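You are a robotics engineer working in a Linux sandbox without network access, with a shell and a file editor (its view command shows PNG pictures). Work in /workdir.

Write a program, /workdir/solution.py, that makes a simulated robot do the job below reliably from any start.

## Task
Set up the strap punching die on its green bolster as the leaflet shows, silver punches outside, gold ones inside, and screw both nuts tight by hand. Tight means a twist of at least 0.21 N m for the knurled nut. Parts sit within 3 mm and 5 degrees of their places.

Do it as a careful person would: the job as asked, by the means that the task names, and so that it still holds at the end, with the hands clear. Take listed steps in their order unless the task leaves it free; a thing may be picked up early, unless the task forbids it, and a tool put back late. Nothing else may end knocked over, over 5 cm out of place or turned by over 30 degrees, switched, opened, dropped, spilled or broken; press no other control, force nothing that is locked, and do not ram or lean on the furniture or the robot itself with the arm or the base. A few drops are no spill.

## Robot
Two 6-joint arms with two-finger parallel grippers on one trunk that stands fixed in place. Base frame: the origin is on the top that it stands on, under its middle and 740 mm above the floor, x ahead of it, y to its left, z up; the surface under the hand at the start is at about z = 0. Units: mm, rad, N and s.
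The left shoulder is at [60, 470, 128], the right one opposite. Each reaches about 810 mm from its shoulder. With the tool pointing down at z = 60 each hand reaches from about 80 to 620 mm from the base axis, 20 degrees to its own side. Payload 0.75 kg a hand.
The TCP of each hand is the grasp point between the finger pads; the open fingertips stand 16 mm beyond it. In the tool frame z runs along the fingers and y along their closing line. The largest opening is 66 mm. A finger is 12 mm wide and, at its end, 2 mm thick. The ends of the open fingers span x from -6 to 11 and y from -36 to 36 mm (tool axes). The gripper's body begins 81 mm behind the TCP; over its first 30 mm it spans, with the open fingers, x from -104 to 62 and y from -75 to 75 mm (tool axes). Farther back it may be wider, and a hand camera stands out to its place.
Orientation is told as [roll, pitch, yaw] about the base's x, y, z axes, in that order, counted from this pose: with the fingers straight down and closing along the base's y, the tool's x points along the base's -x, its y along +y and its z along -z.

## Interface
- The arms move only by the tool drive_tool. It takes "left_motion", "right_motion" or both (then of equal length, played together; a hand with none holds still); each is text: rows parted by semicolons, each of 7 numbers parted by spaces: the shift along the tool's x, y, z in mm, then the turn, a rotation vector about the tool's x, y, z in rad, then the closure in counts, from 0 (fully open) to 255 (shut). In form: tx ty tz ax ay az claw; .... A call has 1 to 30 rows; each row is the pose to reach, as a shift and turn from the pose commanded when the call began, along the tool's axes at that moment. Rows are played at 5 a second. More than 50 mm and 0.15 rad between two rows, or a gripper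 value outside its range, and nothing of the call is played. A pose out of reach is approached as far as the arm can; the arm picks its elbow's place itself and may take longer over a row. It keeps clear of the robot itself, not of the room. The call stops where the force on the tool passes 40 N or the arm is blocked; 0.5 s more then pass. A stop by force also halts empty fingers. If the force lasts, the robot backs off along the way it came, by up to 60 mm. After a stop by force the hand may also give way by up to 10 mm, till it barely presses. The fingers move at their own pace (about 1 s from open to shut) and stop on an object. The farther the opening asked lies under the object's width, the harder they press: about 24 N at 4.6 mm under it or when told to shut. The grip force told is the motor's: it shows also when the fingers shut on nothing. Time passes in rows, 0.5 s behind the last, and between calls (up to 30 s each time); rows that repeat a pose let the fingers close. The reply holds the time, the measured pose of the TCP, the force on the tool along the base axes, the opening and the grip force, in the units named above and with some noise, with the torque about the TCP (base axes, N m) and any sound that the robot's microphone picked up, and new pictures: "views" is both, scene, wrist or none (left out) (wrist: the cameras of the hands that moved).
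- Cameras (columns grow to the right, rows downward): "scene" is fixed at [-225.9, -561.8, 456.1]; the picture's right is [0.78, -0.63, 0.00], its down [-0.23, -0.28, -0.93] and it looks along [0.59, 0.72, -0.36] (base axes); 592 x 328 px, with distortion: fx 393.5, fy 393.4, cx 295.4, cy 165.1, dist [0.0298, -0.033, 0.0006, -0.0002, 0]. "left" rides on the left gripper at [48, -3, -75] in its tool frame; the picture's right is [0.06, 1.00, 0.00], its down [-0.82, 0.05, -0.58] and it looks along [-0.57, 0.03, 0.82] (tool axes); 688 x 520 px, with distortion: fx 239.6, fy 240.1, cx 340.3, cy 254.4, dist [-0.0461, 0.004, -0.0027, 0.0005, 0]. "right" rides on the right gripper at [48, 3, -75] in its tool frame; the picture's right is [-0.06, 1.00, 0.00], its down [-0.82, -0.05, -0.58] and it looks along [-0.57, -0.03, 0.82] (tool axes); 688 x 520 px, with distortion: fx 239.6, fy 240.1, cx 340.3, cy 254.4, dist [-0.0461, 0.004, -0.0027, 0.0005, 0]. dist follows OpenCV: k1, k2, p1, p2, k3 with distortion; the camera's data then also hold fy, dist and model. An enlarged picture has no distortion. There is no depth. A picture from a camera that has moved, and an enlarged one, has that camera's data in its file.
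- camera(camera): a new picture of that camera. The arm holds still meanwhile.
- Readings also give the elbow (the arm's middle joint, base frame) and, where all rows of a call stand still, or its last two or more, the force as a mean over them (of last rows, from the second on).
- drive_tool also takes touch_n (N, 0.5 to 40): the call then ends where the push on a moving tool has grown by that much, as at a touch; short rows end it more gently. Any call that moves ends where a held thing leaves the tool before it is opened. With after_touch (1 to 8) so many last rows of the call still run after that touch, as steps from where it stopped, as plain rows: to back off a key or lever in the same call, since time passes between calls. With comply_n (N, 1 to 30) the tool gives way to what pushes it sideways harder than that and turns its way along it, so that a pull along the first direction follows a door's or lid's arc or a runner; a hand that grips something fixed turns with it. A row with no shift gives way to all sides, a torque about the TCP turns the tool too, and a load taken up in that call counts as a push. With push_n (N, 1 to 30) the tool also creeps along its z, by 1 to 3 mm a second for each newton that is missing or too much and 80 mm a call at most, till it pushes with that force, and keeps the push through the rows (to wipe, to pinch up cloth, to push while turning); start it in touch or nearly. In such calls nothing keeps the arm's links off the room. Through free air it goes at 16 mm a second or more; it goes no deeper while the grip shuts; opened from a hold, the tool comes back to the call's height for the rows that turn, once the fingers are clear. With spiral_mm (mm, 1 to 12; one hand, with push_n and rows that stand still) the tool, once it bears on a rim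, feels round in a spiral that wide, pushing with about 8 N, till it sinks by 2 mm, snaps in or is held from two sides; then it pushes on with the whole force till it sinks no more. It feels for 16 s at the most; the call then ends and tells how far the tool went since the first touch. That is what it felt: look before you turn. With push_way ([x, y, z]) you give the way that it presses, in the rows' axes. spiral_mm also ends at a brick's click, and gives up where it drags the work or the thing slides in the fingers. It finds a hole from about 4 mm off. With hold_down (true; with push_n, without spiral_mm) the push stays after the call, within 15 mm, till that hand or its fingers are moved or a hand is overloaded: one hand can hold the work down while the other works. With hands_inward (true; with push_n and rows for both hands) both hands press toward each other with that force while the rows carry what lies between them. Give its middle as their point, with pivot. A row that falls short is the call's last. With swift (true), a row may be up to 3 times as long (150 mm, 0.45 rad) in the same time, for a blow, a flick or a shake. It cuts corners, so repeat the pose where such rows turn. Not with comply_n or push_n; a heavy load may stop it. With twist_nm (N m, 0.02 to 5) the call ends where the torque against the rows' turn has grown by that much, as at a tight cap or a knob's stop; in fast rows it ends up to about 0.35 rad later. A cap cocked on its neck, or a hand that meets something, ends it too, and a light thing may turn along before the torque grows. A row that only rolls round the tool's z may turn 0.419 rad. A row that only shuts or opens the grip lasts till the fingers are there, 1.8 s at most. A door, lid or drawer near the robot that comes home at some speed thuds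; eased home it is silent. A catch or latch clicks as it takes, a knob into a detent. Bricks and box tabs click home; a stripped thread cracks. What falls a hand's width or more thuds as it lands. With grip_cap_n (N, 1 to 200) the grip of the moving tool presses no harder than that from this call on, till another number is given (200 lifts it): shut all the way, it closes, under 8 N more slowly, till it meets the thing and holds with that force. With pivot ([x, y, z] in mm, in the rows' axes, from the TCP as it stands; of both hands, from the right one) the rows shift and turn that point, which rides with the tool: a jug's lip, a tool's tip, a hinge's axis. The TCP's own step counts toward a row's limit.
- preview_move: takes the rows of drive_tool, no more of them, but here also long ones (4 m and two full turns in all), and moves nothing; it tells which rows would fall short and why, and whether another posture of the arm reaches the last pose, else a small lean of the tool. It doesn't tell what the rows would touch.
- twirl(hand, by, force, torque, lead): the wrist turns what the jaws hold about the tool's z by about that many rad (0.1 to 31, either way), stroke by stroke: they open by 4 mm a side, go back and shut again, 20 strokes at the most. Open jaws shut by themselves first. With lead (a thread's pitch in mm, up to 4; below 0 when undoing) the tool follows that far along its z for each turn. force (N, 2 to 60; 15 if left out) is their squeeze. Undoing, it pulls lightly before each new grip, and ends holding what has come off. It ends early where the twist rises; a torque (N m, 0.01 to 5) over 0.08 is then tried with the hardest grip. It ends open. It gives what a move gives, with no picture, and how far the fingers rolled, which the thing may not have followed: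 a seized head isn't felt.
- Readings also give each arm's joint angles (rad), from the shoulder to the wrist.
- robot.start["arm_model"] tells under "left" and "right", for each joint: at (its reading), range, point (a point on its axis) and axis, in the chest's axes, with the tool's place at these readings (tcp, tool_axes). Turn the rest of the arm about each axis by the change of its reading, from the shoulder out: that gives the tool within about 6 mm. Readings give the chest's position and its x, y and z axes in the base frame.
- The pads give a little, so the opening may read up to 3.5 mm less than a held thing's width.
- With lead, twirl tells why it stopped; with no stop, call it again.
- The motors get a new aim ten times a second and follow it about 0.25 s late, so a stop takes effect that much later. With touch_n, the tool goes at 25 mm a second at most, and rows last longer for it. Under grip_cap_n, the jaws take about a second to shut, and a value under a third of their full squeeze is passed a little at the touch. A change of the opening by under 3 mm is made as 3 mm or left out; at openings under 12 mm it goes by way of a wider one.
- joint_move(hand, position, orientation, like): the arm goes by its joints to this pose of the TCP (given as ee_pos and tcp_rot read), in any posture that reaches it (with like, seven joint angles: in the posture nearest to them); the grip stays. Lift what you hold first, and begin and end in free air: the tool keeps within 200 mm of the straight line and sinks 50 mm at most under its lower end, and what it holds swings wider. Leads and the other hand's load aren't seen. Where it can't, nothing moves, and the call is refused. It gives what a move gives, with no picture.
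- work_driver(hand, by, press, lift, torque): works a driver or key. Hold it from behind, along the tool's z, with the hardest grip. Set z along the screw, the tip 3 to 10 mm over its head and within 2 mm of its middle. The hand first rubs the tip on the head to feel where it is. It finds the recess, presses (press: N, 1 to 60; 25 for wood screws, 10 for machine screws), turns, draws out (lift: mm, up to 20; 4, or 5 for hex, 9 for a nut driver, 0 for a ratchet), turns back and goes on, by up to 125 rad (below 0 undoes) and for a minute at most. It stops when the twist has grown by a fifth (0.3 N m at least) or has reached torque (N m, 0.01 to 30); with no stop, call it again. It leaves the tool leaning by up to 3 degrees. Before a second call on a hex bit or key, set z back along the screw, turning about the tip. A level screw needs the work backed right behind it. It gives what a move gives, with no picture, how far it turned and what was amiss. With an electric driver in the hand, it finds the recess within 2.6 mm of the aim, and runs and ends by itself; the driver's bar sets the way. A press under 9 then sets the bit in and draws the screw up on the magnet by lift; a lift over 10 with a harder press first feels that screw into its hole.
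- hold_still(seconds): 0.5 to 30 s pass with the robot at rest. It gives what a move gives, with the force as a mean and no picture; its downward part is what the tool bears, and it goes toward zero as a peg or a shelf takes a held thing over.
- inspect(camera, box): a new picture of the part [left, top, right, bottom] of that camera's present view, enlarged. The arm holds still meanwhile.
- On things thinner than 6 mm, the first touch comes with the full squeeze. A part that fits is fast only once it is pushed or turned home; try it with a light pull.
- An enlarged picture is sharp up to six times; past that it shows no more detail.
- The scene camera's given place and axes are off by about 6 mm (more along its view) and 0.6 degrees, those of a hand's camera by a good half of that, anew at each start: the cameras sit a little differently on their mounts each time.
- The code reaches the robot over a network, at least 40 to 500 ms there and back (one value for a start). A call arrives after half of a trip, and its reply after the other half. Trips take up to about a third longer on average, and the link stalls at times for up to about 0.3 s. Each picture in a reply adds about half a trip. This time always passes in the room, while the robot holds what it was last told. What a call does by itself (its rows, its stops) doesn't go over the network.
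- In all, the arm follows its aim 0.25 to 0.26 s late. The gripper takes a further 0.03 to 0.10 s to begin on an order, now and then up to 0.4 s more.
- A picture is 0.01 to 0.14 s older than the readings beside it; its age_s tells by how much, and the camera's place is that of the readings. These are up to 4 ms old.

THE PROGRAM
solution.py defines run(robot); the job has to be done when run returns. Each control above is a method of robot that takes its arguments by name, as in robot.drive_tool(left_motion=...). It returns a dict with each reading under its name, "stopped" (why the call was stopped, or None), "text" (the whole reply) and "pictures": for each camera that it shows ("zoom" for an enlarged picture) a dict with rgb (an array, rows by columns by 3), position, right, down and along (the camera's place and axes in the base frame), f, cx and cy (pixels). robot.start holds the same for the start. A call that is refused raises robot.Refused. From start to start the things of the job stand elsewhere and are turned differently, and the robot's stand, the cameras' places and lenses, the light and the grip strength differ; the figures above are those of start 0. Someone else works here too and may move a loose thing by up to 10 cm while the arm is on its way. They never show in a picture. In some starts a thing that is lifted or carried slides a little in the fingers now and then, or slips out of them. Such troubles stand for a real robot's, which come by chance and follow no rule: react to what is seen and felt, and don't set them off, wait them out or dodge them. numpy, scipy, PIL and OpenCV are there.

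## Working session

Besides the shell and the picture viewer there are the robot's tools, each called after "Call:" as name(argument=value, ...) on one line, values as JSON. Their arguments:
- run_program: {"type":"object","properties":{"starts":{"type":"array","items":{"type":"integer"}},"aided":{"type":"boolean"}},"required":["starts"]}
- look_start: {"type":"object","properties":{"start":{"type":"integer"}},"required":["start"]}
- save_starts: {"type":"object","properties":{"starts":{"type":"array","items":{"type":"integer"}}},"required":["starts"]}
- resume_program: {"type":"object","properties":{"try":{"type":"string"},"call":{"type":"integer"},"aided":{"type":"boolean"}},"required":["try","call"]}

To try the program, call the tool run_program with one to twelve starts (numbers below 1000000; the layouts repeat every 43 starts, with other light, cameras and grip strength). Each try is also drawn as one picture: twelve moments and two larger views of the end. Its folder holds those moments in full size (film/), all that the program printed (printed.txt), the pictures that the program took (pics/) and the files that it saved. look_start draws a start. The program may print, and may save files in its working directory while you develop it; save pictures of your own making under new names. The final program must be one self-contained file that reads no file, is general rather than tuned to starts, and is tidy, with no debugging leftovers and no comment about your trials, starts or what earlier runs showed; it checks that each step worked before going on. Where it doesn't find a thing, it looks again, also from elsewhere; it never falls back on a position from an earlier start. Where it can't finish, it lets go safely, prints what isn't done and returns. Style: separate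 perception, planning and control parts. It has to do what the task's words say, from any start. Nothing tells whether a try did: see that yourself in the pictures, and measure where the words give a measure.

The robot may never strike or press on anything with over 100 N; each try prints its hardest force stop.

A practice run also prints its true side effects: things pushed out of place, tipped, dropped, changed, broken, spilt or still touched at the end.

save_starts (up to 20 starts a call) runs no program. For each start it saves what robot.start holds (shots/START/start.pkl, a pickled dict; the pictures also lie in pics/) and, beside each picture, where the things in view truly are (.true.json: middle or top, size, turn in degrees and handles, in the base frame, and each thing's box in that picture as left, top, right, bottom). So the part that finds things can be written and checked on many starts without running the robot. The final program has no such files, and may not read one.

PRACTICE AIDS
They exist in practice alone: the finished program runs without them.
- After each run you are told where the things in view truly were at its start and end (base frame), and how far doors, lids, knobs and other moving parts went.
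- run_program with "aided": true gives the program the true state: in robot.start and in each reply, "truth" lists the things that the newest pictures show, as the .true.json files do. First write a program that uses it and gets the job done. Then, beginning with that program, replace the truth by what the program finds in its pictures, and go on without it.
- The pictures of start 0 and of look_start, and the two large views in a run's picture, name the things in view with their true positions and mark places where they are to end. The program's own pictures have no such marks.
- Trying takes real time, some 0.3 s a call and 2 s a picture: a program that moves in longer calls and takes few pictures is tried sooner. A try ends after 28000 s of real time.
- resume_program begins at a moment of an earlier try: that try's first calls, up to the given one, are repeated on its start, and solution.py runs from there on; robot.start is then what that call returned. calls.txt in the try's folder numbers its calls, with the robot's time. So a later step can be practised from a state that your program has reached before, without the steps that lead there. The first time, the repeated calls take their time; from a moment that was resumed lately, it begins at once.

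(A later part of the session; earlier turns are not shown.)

```bash
cd /workdir && cat src/a_geometry.py src/b_models.py
```

```text
"""Sets up the strap punching die with two arms, guided by the hand cameras.

Sections: geometry, models of the things, perception, planning, control, the job.
Lengths are in mm and angles in rad; a pose is a 4 x 4 matrix.
"""
import copy
import functools
import itertools
from dataclasses import dataclass, replace

import cv2
import numpy as np
from numpy.linalg import inv, norm
from scipy.optimize import least_squares, linear_sum_assignment
from scipy.spatial.transform import Rotation

# ======================================================================================
# Geometry
# ======================================================================================

EX, EY, EZ = np.eye(3)
TOOL_DOWN = np.diag([-1.0, 1.0, -1.0])
HANDS = ("left", "right")


def pose(rotation=np.eye(3), position=(0, 0, 0)):
    result = np.eye(4)
    result[:3, :3], result[:3, 3] = rotation, position
    return result


def turn(vector):
    return cv2.Rodrigues(np.asarray(vector, float))[0]


def to_pose(six):
    """Pose from a shift and a rotation vector."""
    return pose(turn(six[3:]), six[:3])


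def to_six(frame):
    return np.r_[frame[:3, 3], Rotation.from_matrix(frame[:3, :3]).as_rotvec()]


def flat(x, y, yaw=0.0, z=0.0):
    """Pose of a thing that stands level."""
    return pose(turn(EZ * yaw), (x, y, z))


def shifted(frame, shift):
    return pose(frame[:3, :3], frame[:3, 3] + shift)


def apply(frame, points):
    return np.asarray(points, float) @ frame[:3, :3].T + frame[:3, 3]


def carried(frame):
    """Turns a small shift and turn, told in a frame, into the same motion told in the frame that holds it."""
    rotation, result = frame[:3, :3], np.zeros((6, 6))
    result[:3, :3] = result[3:, 3:] = rotation
    result[:3, 3:] = np.cross(frame[:3, 3], rotation.T).T
    return result


def unit(vectors):
    return vectors / (norm(vectors, axis=-1, keepdims=True) + 1e-12)


def wrap(angle, period=2 * np.pi):
    return (angle + period / 2) % period - period / 2


def yaw_of(frame):
    return np.arctan2(frame[1, 0], frame[0, 0])


def tilt_of(frame):
    return np.arccos(np.clip(frame[2, 2], -1, 1))


def tool_rotation(heading, lean=0.0):
    """Fingers down, the camera looking along the heading, the fingertips leaned that way."""
    return turn(EZ * heading) @ turn(-EY * lean) @ TOOL_DOWN


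class Kinematics:
    """One arm in its own angles: waist, upper arm's rise, elbow, forearm roll, wrist pitch, wrist roll."""

    FLANGE = np.array([[0.0, 0, 1], [0, 1, 0], [-1, 0, 0]])
    AXES = (EZ, -EY, EY, EX, EY, EX)

    def __init__(self, model, chest):
        points = np.array(model["point"])
        self.shoulder = points[1] + chest
        self.upper = norm(points[3] - points[1])
        self.fore = norm(points[5] - points[3])
        self.hand = norm(np.array(model["tcp"]) - points[5])
        self.links = (0, self.upper, self.fore, 0, 0, self.hand)
        self.roll_limit = model["range"][6][1]
        self.pitch_limit = model["range"][5][1]

    def chain(self, angles):
        """The tool's pose, and each joint's place and axis."""
        rotation, point, points, axes = np.eye(3), self.shoulder, [], []
        for axis, angle, link in zip(self.AXES, angles, self.links):
            points.append(point)
            axes.append(rotation @ axis)
            rotation = rotation @ turn(axis * angle)
            point = point + link * rotation[:, 0]
        return pose(rotation @ self.FLANGE, point), np.array(points), np.array(axes)

    def forward(self, angles):
        return self.chain(angles)[0]

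    def jacobian(self, angles, point):
        """Shift of a point that rides with the tool, and the tool's turn, for each joint."""
        _, points, axes = self.chain(angles)
        return np.vstack([np.cross(axes, point - points).T, axes.T])

    def limited(self, angles):
        """The posture with the wrist's joints kept off their ends."""
        ends = np.array([np.inf, np.inf, np.inf, np.inf, self.pitch_limit, self.roll_limit]) - 0.025
        return np.clip(angles, -ends, ends)

    def wrist(self, tool):
        return tool[:3, 3] - self.hand * tool[:3, 2] - self.shoulder

    def inverse(self, tool):
        wrist = self.wrist(tool)
        reach = min(norm(wrist), self.upper + self.fore - 0.01)
        waist = np.arctan2(wrist[1], wrist[0])
        at_shoulder, at_wrist = (np.arccos(np.clip((a * a + reach * reach - b * b) / (2 * a * reach), -1, 1))
                                 for a, b in ((self.upper, self.fore), (self.fore, self.upper)))
        rise = np.arctan2(wrist[2], norm(wrist[:2])) + at_shoulder
        elbow = at_shoulder + at_wrist
        rest = (turn(EZ * waist) @ turn(EY * (elbow - rise))).T @ tool[:3, :3] @ self.FLANGE.T
        return np.array([waist, rise, elbow, np.arctan2(rest[1, 0], -rest[2, 0]),
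                         np.arccos(np.clip(rest[0, 0], -1, 1)), np.arctan2(rest[0, 1], rest[0, 2])])
# ======================================================================================
# Models of the things
# ======================================================================================


@dataclass(frozen=True)
class Prism:
    """An upright solid with a rounded rectangle for its plan; it may have a chamfer or fillet and a tapered point."""
    half_x: float
    half_y: float
    radius: float
    bottom: float
    top: float
    x: float = 0.0
    y: float = 0.0
    chamfer: float = 0.0
    fillet: float = 0.0
    taper: float = 0.0
    point: float = 0.0

    def inset(self, z):
        return (np.clip(z - self.top + self.chamfer + self.fillet, 0, self.chamfer + self.fillet)
                + np.interp(z, (self.bottom, self.bottom + self.point), (self.taper, 0)))

    def plan_distance(self, points):
        dx = np.abs(points[..., 0] - self.x) - (self.half_x - self.radius)
        dy = np.abs(points[..., 1] - self.y) - (self.half_y - self.radius)
        return np.hypot(np.maximum(dx, 0), np.maximum(dy, 0)) + np.minimum(np.maximum(dx, dy), 0) - self.radius

    def contains(self, points, margin=0.0):
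        z = points[..., 2]
        return (self.plan_distance(points) + self.inset(z) < margin) & (z > self.bottom - margin) & (z < self.top + margin)

    def outline(self, z):
        """Points round the plan at height z, with their outward normals; corners are left out."""
        if self.radius == self.half_x == self.half_y:
            count = int(np.clip(4 * self.radius, 24, 36))
            angles = (np.arange(count) + 0.5) * 2 * np.pi / count
            normals = np.c_[np.cos(angles), np.sin(angles), 0 * angles]
            return normals * (self.radius - self.inset(z)) + (self.x, self.y, z), normals
        points, normals = [], []
        for normal, along, depth, length in ((EX, EY, self.half_x, self.half_y), (EY, EX, self.half_y, self.half_x)):
            span = length - self.radius - 2
            steps = np.linspace(-span, span, int(np.clip(span / 1.8, 5, 36)))
            for side in (1, -1):
                points.append(side * depth * normal + steps[:, None] * along)
                normals.append(np.tile(side * normal, (len(steps), 1)))
        return np.vstack(points) + (self.x, self.y, z), np.vstack(normals)


def box(width, length, bottom, top, x=0.0, y=0.0, corner=0.0):
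    return Prism(width / 2, length / 2, corner, bottom, top, x, y)


def rod(diameter, bottom, top, x=0.0, y=0.0, **bevels):
    return Prism(diameter / 2, diameter / 2, diameter / 2, bottom, top, x, y, **bevels)


@dataclass(frozen=True)
class Kind:
    """What a thing looks like. Its frame lies in the middle of its underside, y along its length."""
    name: str
    colour: str
    solids: tuple
    holes: tuple = ()
    labels: tuple = ()

    @property
    def body(self):
        return self.solids[0]

    @property
    def is_round(self):
        return self.body.half_x == self.body.half_y

    @property
    def has_shank(self):
        return self.body.bottom > 10


BOLSTER_TOP, POCKET_FLOOR, PILLAR_Y, PILLAR_TOP, STUD_TOP = 22.0, 18.0, 88.0, 98.0, 114.5
PEG_HOLES = ((42.0, 40.0), (42.0, -40.0))
INNER_Y, OUTER_Y = 16.0, 48.0
STAND_TOP = 44.0
STAND_HOLES = tuple(itertools.product((-25.0, 25.0), (-44.0, 0.0, 44.0)))
SIDES = (1, -1)

BOLSTER = Kind(
    "bolster", "green",
    (box(110, 250, 0, BOLSTER_TOP, x=5, corner=8),
     *(rod(12, BOLSTER_TOP, PILLAR_TOP, y=side * PILLAR_Y) for side in SIDES),
     *(rod(8, PILLAR_TOP, STUD_TOP, y=side * PILLAR_Y) for side in SIDES)),
    (box(41.2, 131.2, POCKET_FLOOR, BOLSTER_TOP), *(rod(8.6, 8, BOLSTER_TOP, x, y) for x, y in PEG_HOLES)),
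    (box(16.3, 110.3, BOLSTER_TOP, BOLSTER_TOP, x=-37),))
STAND = Kind("punch stand", "wood", (box(84, 132, 0, STAND_TOP),), tuple(rod(9, 5, STAND_TOP, x, y) for x, y in STAND_HOLES))
PAD = Kind("cutting pad", "white", (box(40, 130, 0, 12),))
PLATE = Kind(
    "guide plate", "blue", (box(40, 208, 0, 12),),
    (*(rod(8.8, 0, 12, y=side * y) for side in SIDES for y in (INNER_Y, OUTER_Y)),
     *(rod(12.8, 0, 12, y=side * PILLAR_Y) for side in SIDES)))
BAR = Kind("striker bar", "black", (box(30, 208, 0, 10),),
           tuple(rod(12.8, 0, 10, y=side * PILLAR_Y) for side in SIDES))
BUSH = Kind("spacer bush", "gold", (rod(24, 0, 16),), (rod(12.8, 0, 16),))
SPRING = Kind("die spring", "red", (rod(25, 0, 40),), (rod(13.6, 0, 40),))
NUT = Kind("knurled nut", "silver", (rod(29.6, 3.5, 15), rod(19, 0, 3.5)), (rod(8.8, 0, 15),))
PEG = Kind("gauge peg", "gold", (rod(16, 14, 30, fillet=1.7), rod(8, 0, 14, taper=0.5, point=0.5)))
GOLD_PUNCH = Kind("gold punch", "gold", (rod(14, 39, 57, chamfer=1), rod(8, 6.5, 39), rod(3, 0, 6.5)))
SILVER_PUNCH = Kind("silver punch", "silver", (rod(14, 39, 57, chamfer=1), rod(8, 0, 39, taper=1.5, point=6)))
PUNCHES = (GOLD_PUNCH, SILVER_PUNCH)


def depth_in_stand(kind):
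    """The height of a peg's or punch's lower end when it hangs in the stand by its head."""
    return STAND_TOP - kind.body.bottom


@dataclass(eq=False)
class Thing:
    kind: Kind
    pose: np.ndarray

    @property
    def position(self):
        return self.pose[:3, 3]
```

```bash
cd /workdir && cat src/c_vision.py
```

```text
# ======================================================================================
# Perception: pictures, and fitting a model's edges to them
# ======================================================================================


class View:
    """A picture of a hand's camera with the readings that go with it."""

    def __init__(self, picture, hand, angles, read_tool, opening):
        self.hand, self.angles, self.opening = hand, angles, opening
        self.rgb = picture["rgb"]
        self.focal = np.array([picture["f"], picture.get("fy", picture["f"])])
        self.centre = np.array([picture["cx"], picture["cy"]])
        self.distortion = np.array(picture.get("dist", np.zeros(5)), float)
        u, _, vt = np.linalg.svd(np.c_[picture["right"], picture["down"], picture["along"]])
        self.told_mount = inv(read_tool) @ pose(u @ vt, picture["position"])
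        self.tool, self.mount = read_tool, self.told_mount
        self.tint = np.ones(3)

    def colours(self):
        return Colours(self, self.tint)

    @property
    def camera(self):
        return self.tool @ self.mount

    def pixels(self, points):
        """Where points given in the camera's frame show."""
        x, y = (points[..., i] / np.maximum(points[..., 2], 1e-3) for i in (0, 1))
        k1, k2, p1, p2, _ = self.distortion
        r2 = np.minimum(x * x + y * y, 5)
        radial = 1 + k1 * r2 + k2 * r2 * r2
        return np.stack([x * radial + 2 * p1 * x * y + p2 * (r2 + 2 * x * x),
                         y * radial + p1 * (r2 + 2 * y * y) + 2 * p2 * x * y], -1) * self.focal + self.centre

    def project(self, points):
        return self.pixels(apply(inv(self.camera), points))

    def box_round(self, point):
        """The part of the picture, a third as wide, that has a point in its middle."""
        size = np.array(self.rgb.shape[1::-1])
        corner = np.clip(self.project(point) - size / 6, 0, size * 2 / 3)
        return np.r_[corner, corner + size / 3]

    def covers(self, pixels, margin=3):
        return np.all((pixels >= margin) & (pixels < np.array(self.rgb.shape[1::-1]) - 1 - margin), -1)

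    def shows(self, points):
        """Which points of the room are in the picture and not behind a finger."""
        local = apply(inv(self.camera), points)
        return (local[..., 2] > 10) & self.covers(self.pixels(local)) & ~self.behind_fingers(local)

    def behind_fingers(self, local, margin=1.2):
        """Sight lines are cut with the plane of the fingertips and held against the fingers' outline there."""
        eye = self.mount[:3, 3]
        points = apply(self.mount, local)

        def on_plane(p):
            return eye + (p - eye) * (FINGER_NEAR[2] - eye[2]) / np.maximum(p[..., 2:] - eye[2], 1e-3)

        hits, hidden = on_plane(points), np.zeros(local.shape[:-1], bool)
        for side in SIDES:
            corners = on_plane(finger_outline(side, self.opening))
            inside = np.ones_like(hidden)
            for start, end in zip(corners, corners[1:]):
                inside &= (hits - start) @ np.cross(EZ, unit(end - start)) * side < margin
            hidden |= inside
        return hidden


def sample(image, pixels, smooth=cv2.INTER_LINEAR):
    grid = np.clip(pixels, -9, 9999).reshape(-1, pixels.shape[-2], 2).astype(np.float32)
    values = cv2.remap(image, grid[..., 0], grid[..., 1], smooth, borderMode=cv2.BORDER_REPLICATE)
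    return values.reshape(pixels.shape[:-1] + image.shape[2:])


FINGER_NEAR, FINGER_FAR = np.array([8.98, 0, 16.08]), np.array([-1.45, 0, 16.4])
PADS = np.array([3.0, 0, 9])


def finger_outline(side, opening):
    """A finger's outline as its camera sees it: up its back, across its end, down its far edge."""
    near, far = FINGER_NEAR + EY * side * opening / 2, FINGER_FAR + EY * side * opening / 2
    return np.array([near + 40 * np.array([0.18, side * 0.494, -1]), near,
                     far, far + 50 * np.array([-0.367, side * 0.102, -1])])


@dataclass
class Edges:
    """Points on a model's edges. Polarity is 1 where it gets lighter along the normal, -1 darker, 0 unknown."""
    points: np.ndarray
    tangents: np.ndarray
    normals: np.ndarray
    polarity: np.ndarray

    @staticmethod
    def join(pieces):
        return Edges(*(np.concatenate([np.broadcast_to(piece[i], (len(piece[0]),) + shape) for piece in pieces])
                       for i, shape in enumerate(((3,), (3,), (3,), ()))))

    def only(self, keep):
        return Edges(self.points[keep], self.tangents[keep], self.normals[keep], self.polarity[keep])


def finger_edges(opening):
    pieces = []
    for side in SIDES:
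        corners = finger_outline(side, opening)
        for start, end, count, normal in zip(corners, corners[1:], (22, 12, 26), (EX, -side * EY, -side * EY)):
            pieces.append((np.linspace(start, end, count + 4)[2:-2], unit(end - start), normal, 1))
    return Edges.join(pieces)


def kind_edges(kind, eye):
    """The rims, holes and flanks of a thing that face an eye given in the thing's frame."""
    pieces = []

    def rim(prism, z, polarity, facing_only=False):
        points, normals = prism.outline(z)
        keep = np.sum(unit(eye - points) * normals, 1) > 0.12 if facing_only else slice(None)
        pieces.append((points[keep], np.cross(EZ, normals[keep]), normals[keep], polarity))

    for solid in kind.solids:
        others = [other for other in kind.solids if other is not solid]
        if solid.fillet:
            points, normals = solid.outline(solid.top - solid.fillet)
            sight = unit(eye - points)
            slope = np.clip(np.arctan2(-np.sum(sight * normals, 1), sight[:, 2]), 0.3, np.pi / 2)[:, None]
            points = points + solid.fillet * (normals * (np.cos(slope) - 1) + EZ * np.sin(slope))
            pieces.append((points, np.cross(EZ, normals), normals, 0))
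        elif not any(other.contains(np.array([solid.x, solid.y, solid.top + 1])) for other in others):
            rim(solid, solid.top, 0, eye[2] < solid.top)
            if solid.chamfer:
                rim(solid, solid.top - solid.chamfer, 0, True)
        if kind not in (BOLSTER, STAND):
            if not any(other.contains(np.array([solid.x, solid.y, solid.bottom - 1])) and other.radius > solid.radius
                       for other in others):
                rim(solid, solid.bottom, 0, eye[2] > solid.bottom)
        toward = eye[:2] - (solid.x, solid.y)
        if solid.radius == solid.half_x and norm(toward) > 2.5 * solid.radius:
            heights = np.linspace(solid.bottom + solid.point + 2, solid.top - 2,
                                  int(np.clip((solid.top - solid.bottom) / 2, 6, 16)))
            for side in SIDES:
                angle = np.arctan2(toward[1], toward[0]) + side * np.arccos(solid.radius / norm(toward))
                normal = np.array([np.cos(angle), np.sin(angle), 0])
                pieces.append((normal * solid.radius + (solid.x, solid.y, 0) + heights[:, None] * EZ, EZ, normal, 0))
    for hole in kind.holes:
        rim(hole, hole.top, 1)
    for label in kind.labels:
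        rim(label, label.top, -1)
    return Edges.join(pieces)


def in_sight(points, eye, things):
    """Which points no solid of the things hides from the eye."""
    steps = np.r_[1.0, np.arange(2.5, 135, 2.0)]
    rays = points[:, None] + unit(eye - points)[:, None] * steps[:, None]
    clear = np.ones(len(points), bool)
    for thing in things:
        local = apply(inv(thing.pose), rays)
        for solid in thing.kind.solids:
            clear &= ~solid.contains(local, -0.15).any(1)
    return clear


@dataclass
class Fit:
    """A fitted pose, what the picture tells of its six numbers, and how many of its edge points it shows."""
    pose: np.ndarray
    information: np.ndarray
    found: int
    sought: int

    @property
    def support(self):
        return self.found / max(self.sought, 12)

    @property
    def merit(self):
        return self.found - 0.6 * (self.sought - self.found)


class EdgeScan:
    """The picture's contrast along the normals of a model's edges."""

    STEP = 0.5

    def __init__(self, view, in_camera, edges, reach):
        self.pixels = view.pixels(apply(in_camera, edges.points))

        def moved(change):
            return (view.pixels(apply(in_camera, edges.points + 0.01 * change)) - self.pixels) / 0.01

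        along = unit(moved(edges.tangents))
        self.across = np.c_[along[:, 1], -along[:, 0]]
        self.across *= np.where(np.sum(moved(edges.normals) * self.across, 1) < 0, -1, 1)[:, None]
        by_shift = np.stack([np.sum(moved(axis) * self.across, 1) for axis in np.eye(3)], 1)
        self.jacobian = np.c_[by_shift, np.cross(edges.points, by_shift)]
        offsets = np.arange(-np.ceil(reach) - 1.5, np.ceil(reach) + 1.51, self.STEP)
        line = self.pixels[:, None] + self.across[:, None] * offsets[:, None]
        image = view.rgb.astype(np.float32)
        profile = sum(sample(image, line + along[:, None] * k, cv2.INTER_CUBIC) for k in (-1, 0, 1)) / 3
        slope = (profile[:, 4:] - profile[:, :-4] + profile[:, 3:-1] - profile[:, 1:-3]) / 3
        grey = slope.mean(-1)
        self.offsets = offsets[2:-2]
        self.contrast = np.sqrt(grey ** 2 + 3 * np.sum((slope - grey[..., None]) ** 2, -1))
        self.contrast[grey * edges.polarity[:, None] < 0] = 0

    def peaks(self, reach):
        """For each point the offset of the likeliest edge, and whether there is one."""
        left, middle, right = self.contrast[:, :-2], self.contrast[:, 1:-1], self.contrast[:, 2:]
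        is_peak = (middle >= left) & (middle >= right) & (middle > 2.5)
        best = np.argmax(np.sqrt(middle) * is_peak * np.exp(-0.5 * (self.offsets[1:-1] / reach) ** 2), 1)
        a, b, c, found = (values[np.arange(len(best)), best] for values in (left, middle, right, is_peak))
        return self.offsets[best + 1] + self.STEP / 2 * (a - c) / np.minimum(a - 2 * b + c, -1e-6), found

    def likeliest(self, spread):
        """The mix of the spread's columns that puts most edge points on contrast, by narrowing random draws."""
        gains = self.jacobian @ spread
        ridge = self.contrast / (self.contrast + 8)
        ridge = (ridge - 0.7 * cv2.blur(ridge, (13, 1))).astype(np.float32)
        draws = np.random.default_rng(0)
        pool = draws.normal(size=(3000, spread.shape[1])) * 1.3
        width = np.percentile(norm(gains, axis=1), 80)
        for share in (0.3, 0.2, 0.12, 0.07, 0.04):
            evidence = cv2.GaussianBlur(ridge, (0, 1), max(0.6 * share * width / self.STEP, 0.8))
            columns = np.clip(np.rint((pool @ gains.T - self.offsets[0]) / self.STEP), 0, len(self.offsets) - 1)
            score = evidence[np.arange(len(gains)), columns.astype(int)].mean(1) - 0.002 * np.sum(pool ** 2, 1)
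            best = pool[np.argsort(-score)[:30]]
            pool = np.vstack([best, np.repeat(best, 40, 0) + draws.normal(size=(1200, best.shape[1])) * share])
        return best[0]


def fit_edges(view, edges_at, guess, spread):
    """Moves a model from a guessed pose in the room, within a spread (6 x n, its own frame), onto the picture.

    edges_at(pose) gives the edges that show at a pose.
    """
    to_camera, mix, current = inv(view.camera), np.zeros(spread.shape[1]), guess
    fit = Fit(guess, np.zeros((6, 6)), 0, 0)
    edges = edges_at(current)
    if len(edges.points) < 8:
        return fit
    gains = norm(EdgeScan(view, to_camera @ current, edges, 1).jacobian @ spread, axis=1)
    if np.percentile(gains, 80) > 0.7:
        mix = EdgeScan(view, to_camera @ current, edges, min(3 * gains.max(), 70) + 3).likeliest(spread)
    for step, reach in enumerate((3.0, 2.5, 2.0, 1.5, 1.5)):
        current = guess @ to_pose(spread @ mix)
        edges = edges_at(current) if step in (0, 2) else edges
        if len(edges.points) < 8:
            return fit
        scan = EdgeScan(view, to_camera @ current, edges, reach)
        offsets, found = scan.peaks(reach)
        weights = found / (1 + (offsets / (0.3 * reach)) ** 2) / 0.6 ** 2
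        gains = scan.jacobian @ spread
        mix = mix + np.linalg.solve(gains.T * weights @ gains + np.eye(len(mix)), gains.T @ (weights * offsets) - mix)
    hits = found & (np.abs(offsets) < 0.8)
    return Fit(guess @ to_pose(spread @ mix), scan.jacobian.T * weights @ scan.jacobian, hits.sum(), len(hits))


def fit_thing(view, thing, spread, others=()):
    """Fits a thing to a picture; the other things only hide parts of it."""
    eye = view.camera[:3, 3]
    near = [other for other in others if other is not thing and norm(other.position - thing.position) < 260]

    def edges_at(frame):
        edges = kind_edges(thing.kind, apply(inv(frame), eye))
        edges = edges.only(view.shows(apply(frame, edges.points)))
        return edges.only(in_sight(apply(frame, edges.points), eye, [Thing(thing.kind, frame), *near]))

    return fit_edges(view, edges_at, thing.pose, spread)


def spread_of(x=0.0, y=0.0, z=0.0, roll=0.0, pitch=0.0, yaw=0.0):
    sizes = np.array([x, y, z, roll, pitch, yaw])
    return np.diag(sizes)[:, sizes > 0]


def fit_in_hand(view, kind, hold, others=()):
    """Fits a held thing near its last hold, else where a slide or a swing between the pads would have put it."""
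    def fit_from(guess):
        spread = carried(inv(guess) @ pose(position=PADS)) @ spread_of(1.3, 0.5, 1.3, 0.012, 0.03, 0.01)
        return fit_thing(view, Thing(kind, view.tool @ guess), spread, others)

    best = fit_from(hold)
    if best.support < 0.7:
        down = -view.tool[2, :3]
        wider = max((fit_from(pose(turn(EY * swing), PADS + slide * down) @ pose(position=-PADS) @ hold)
                     for swing in (0, 0.08, -0.08, 0.18, -0.18, 0.3, -0.3, 0.44, -0.44) for slide in (-3, 0.5, 4, 8)),
                    key=lambda fit: fit.merit)
        if wider.merit > best.merit + 0.28 * best.sought:
            best = fit_from(inv(view.tool) @ wider.pose)
    return best


def fit_over_seat(view, kind, frame, height, others):
    """Fits a part in its seat, else up to some height over it."""
    def fit_at(z):
        return fit_thing(view, Thing(kind, shifted(frame, EZ * z)), spread_of(1, 1, 2, 0.03, 0.03, 0.01), others)

    best = fit_at(0)
    if best.support < 0.75:
        higher = max((fit_at(z) for z in np.arange(3.5, height + 4, 3.5)), key=lambda fit: fit.merit)
        if higher.merit > best.merit + 0.2 * best.sought:
            best = higher
    return best
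```

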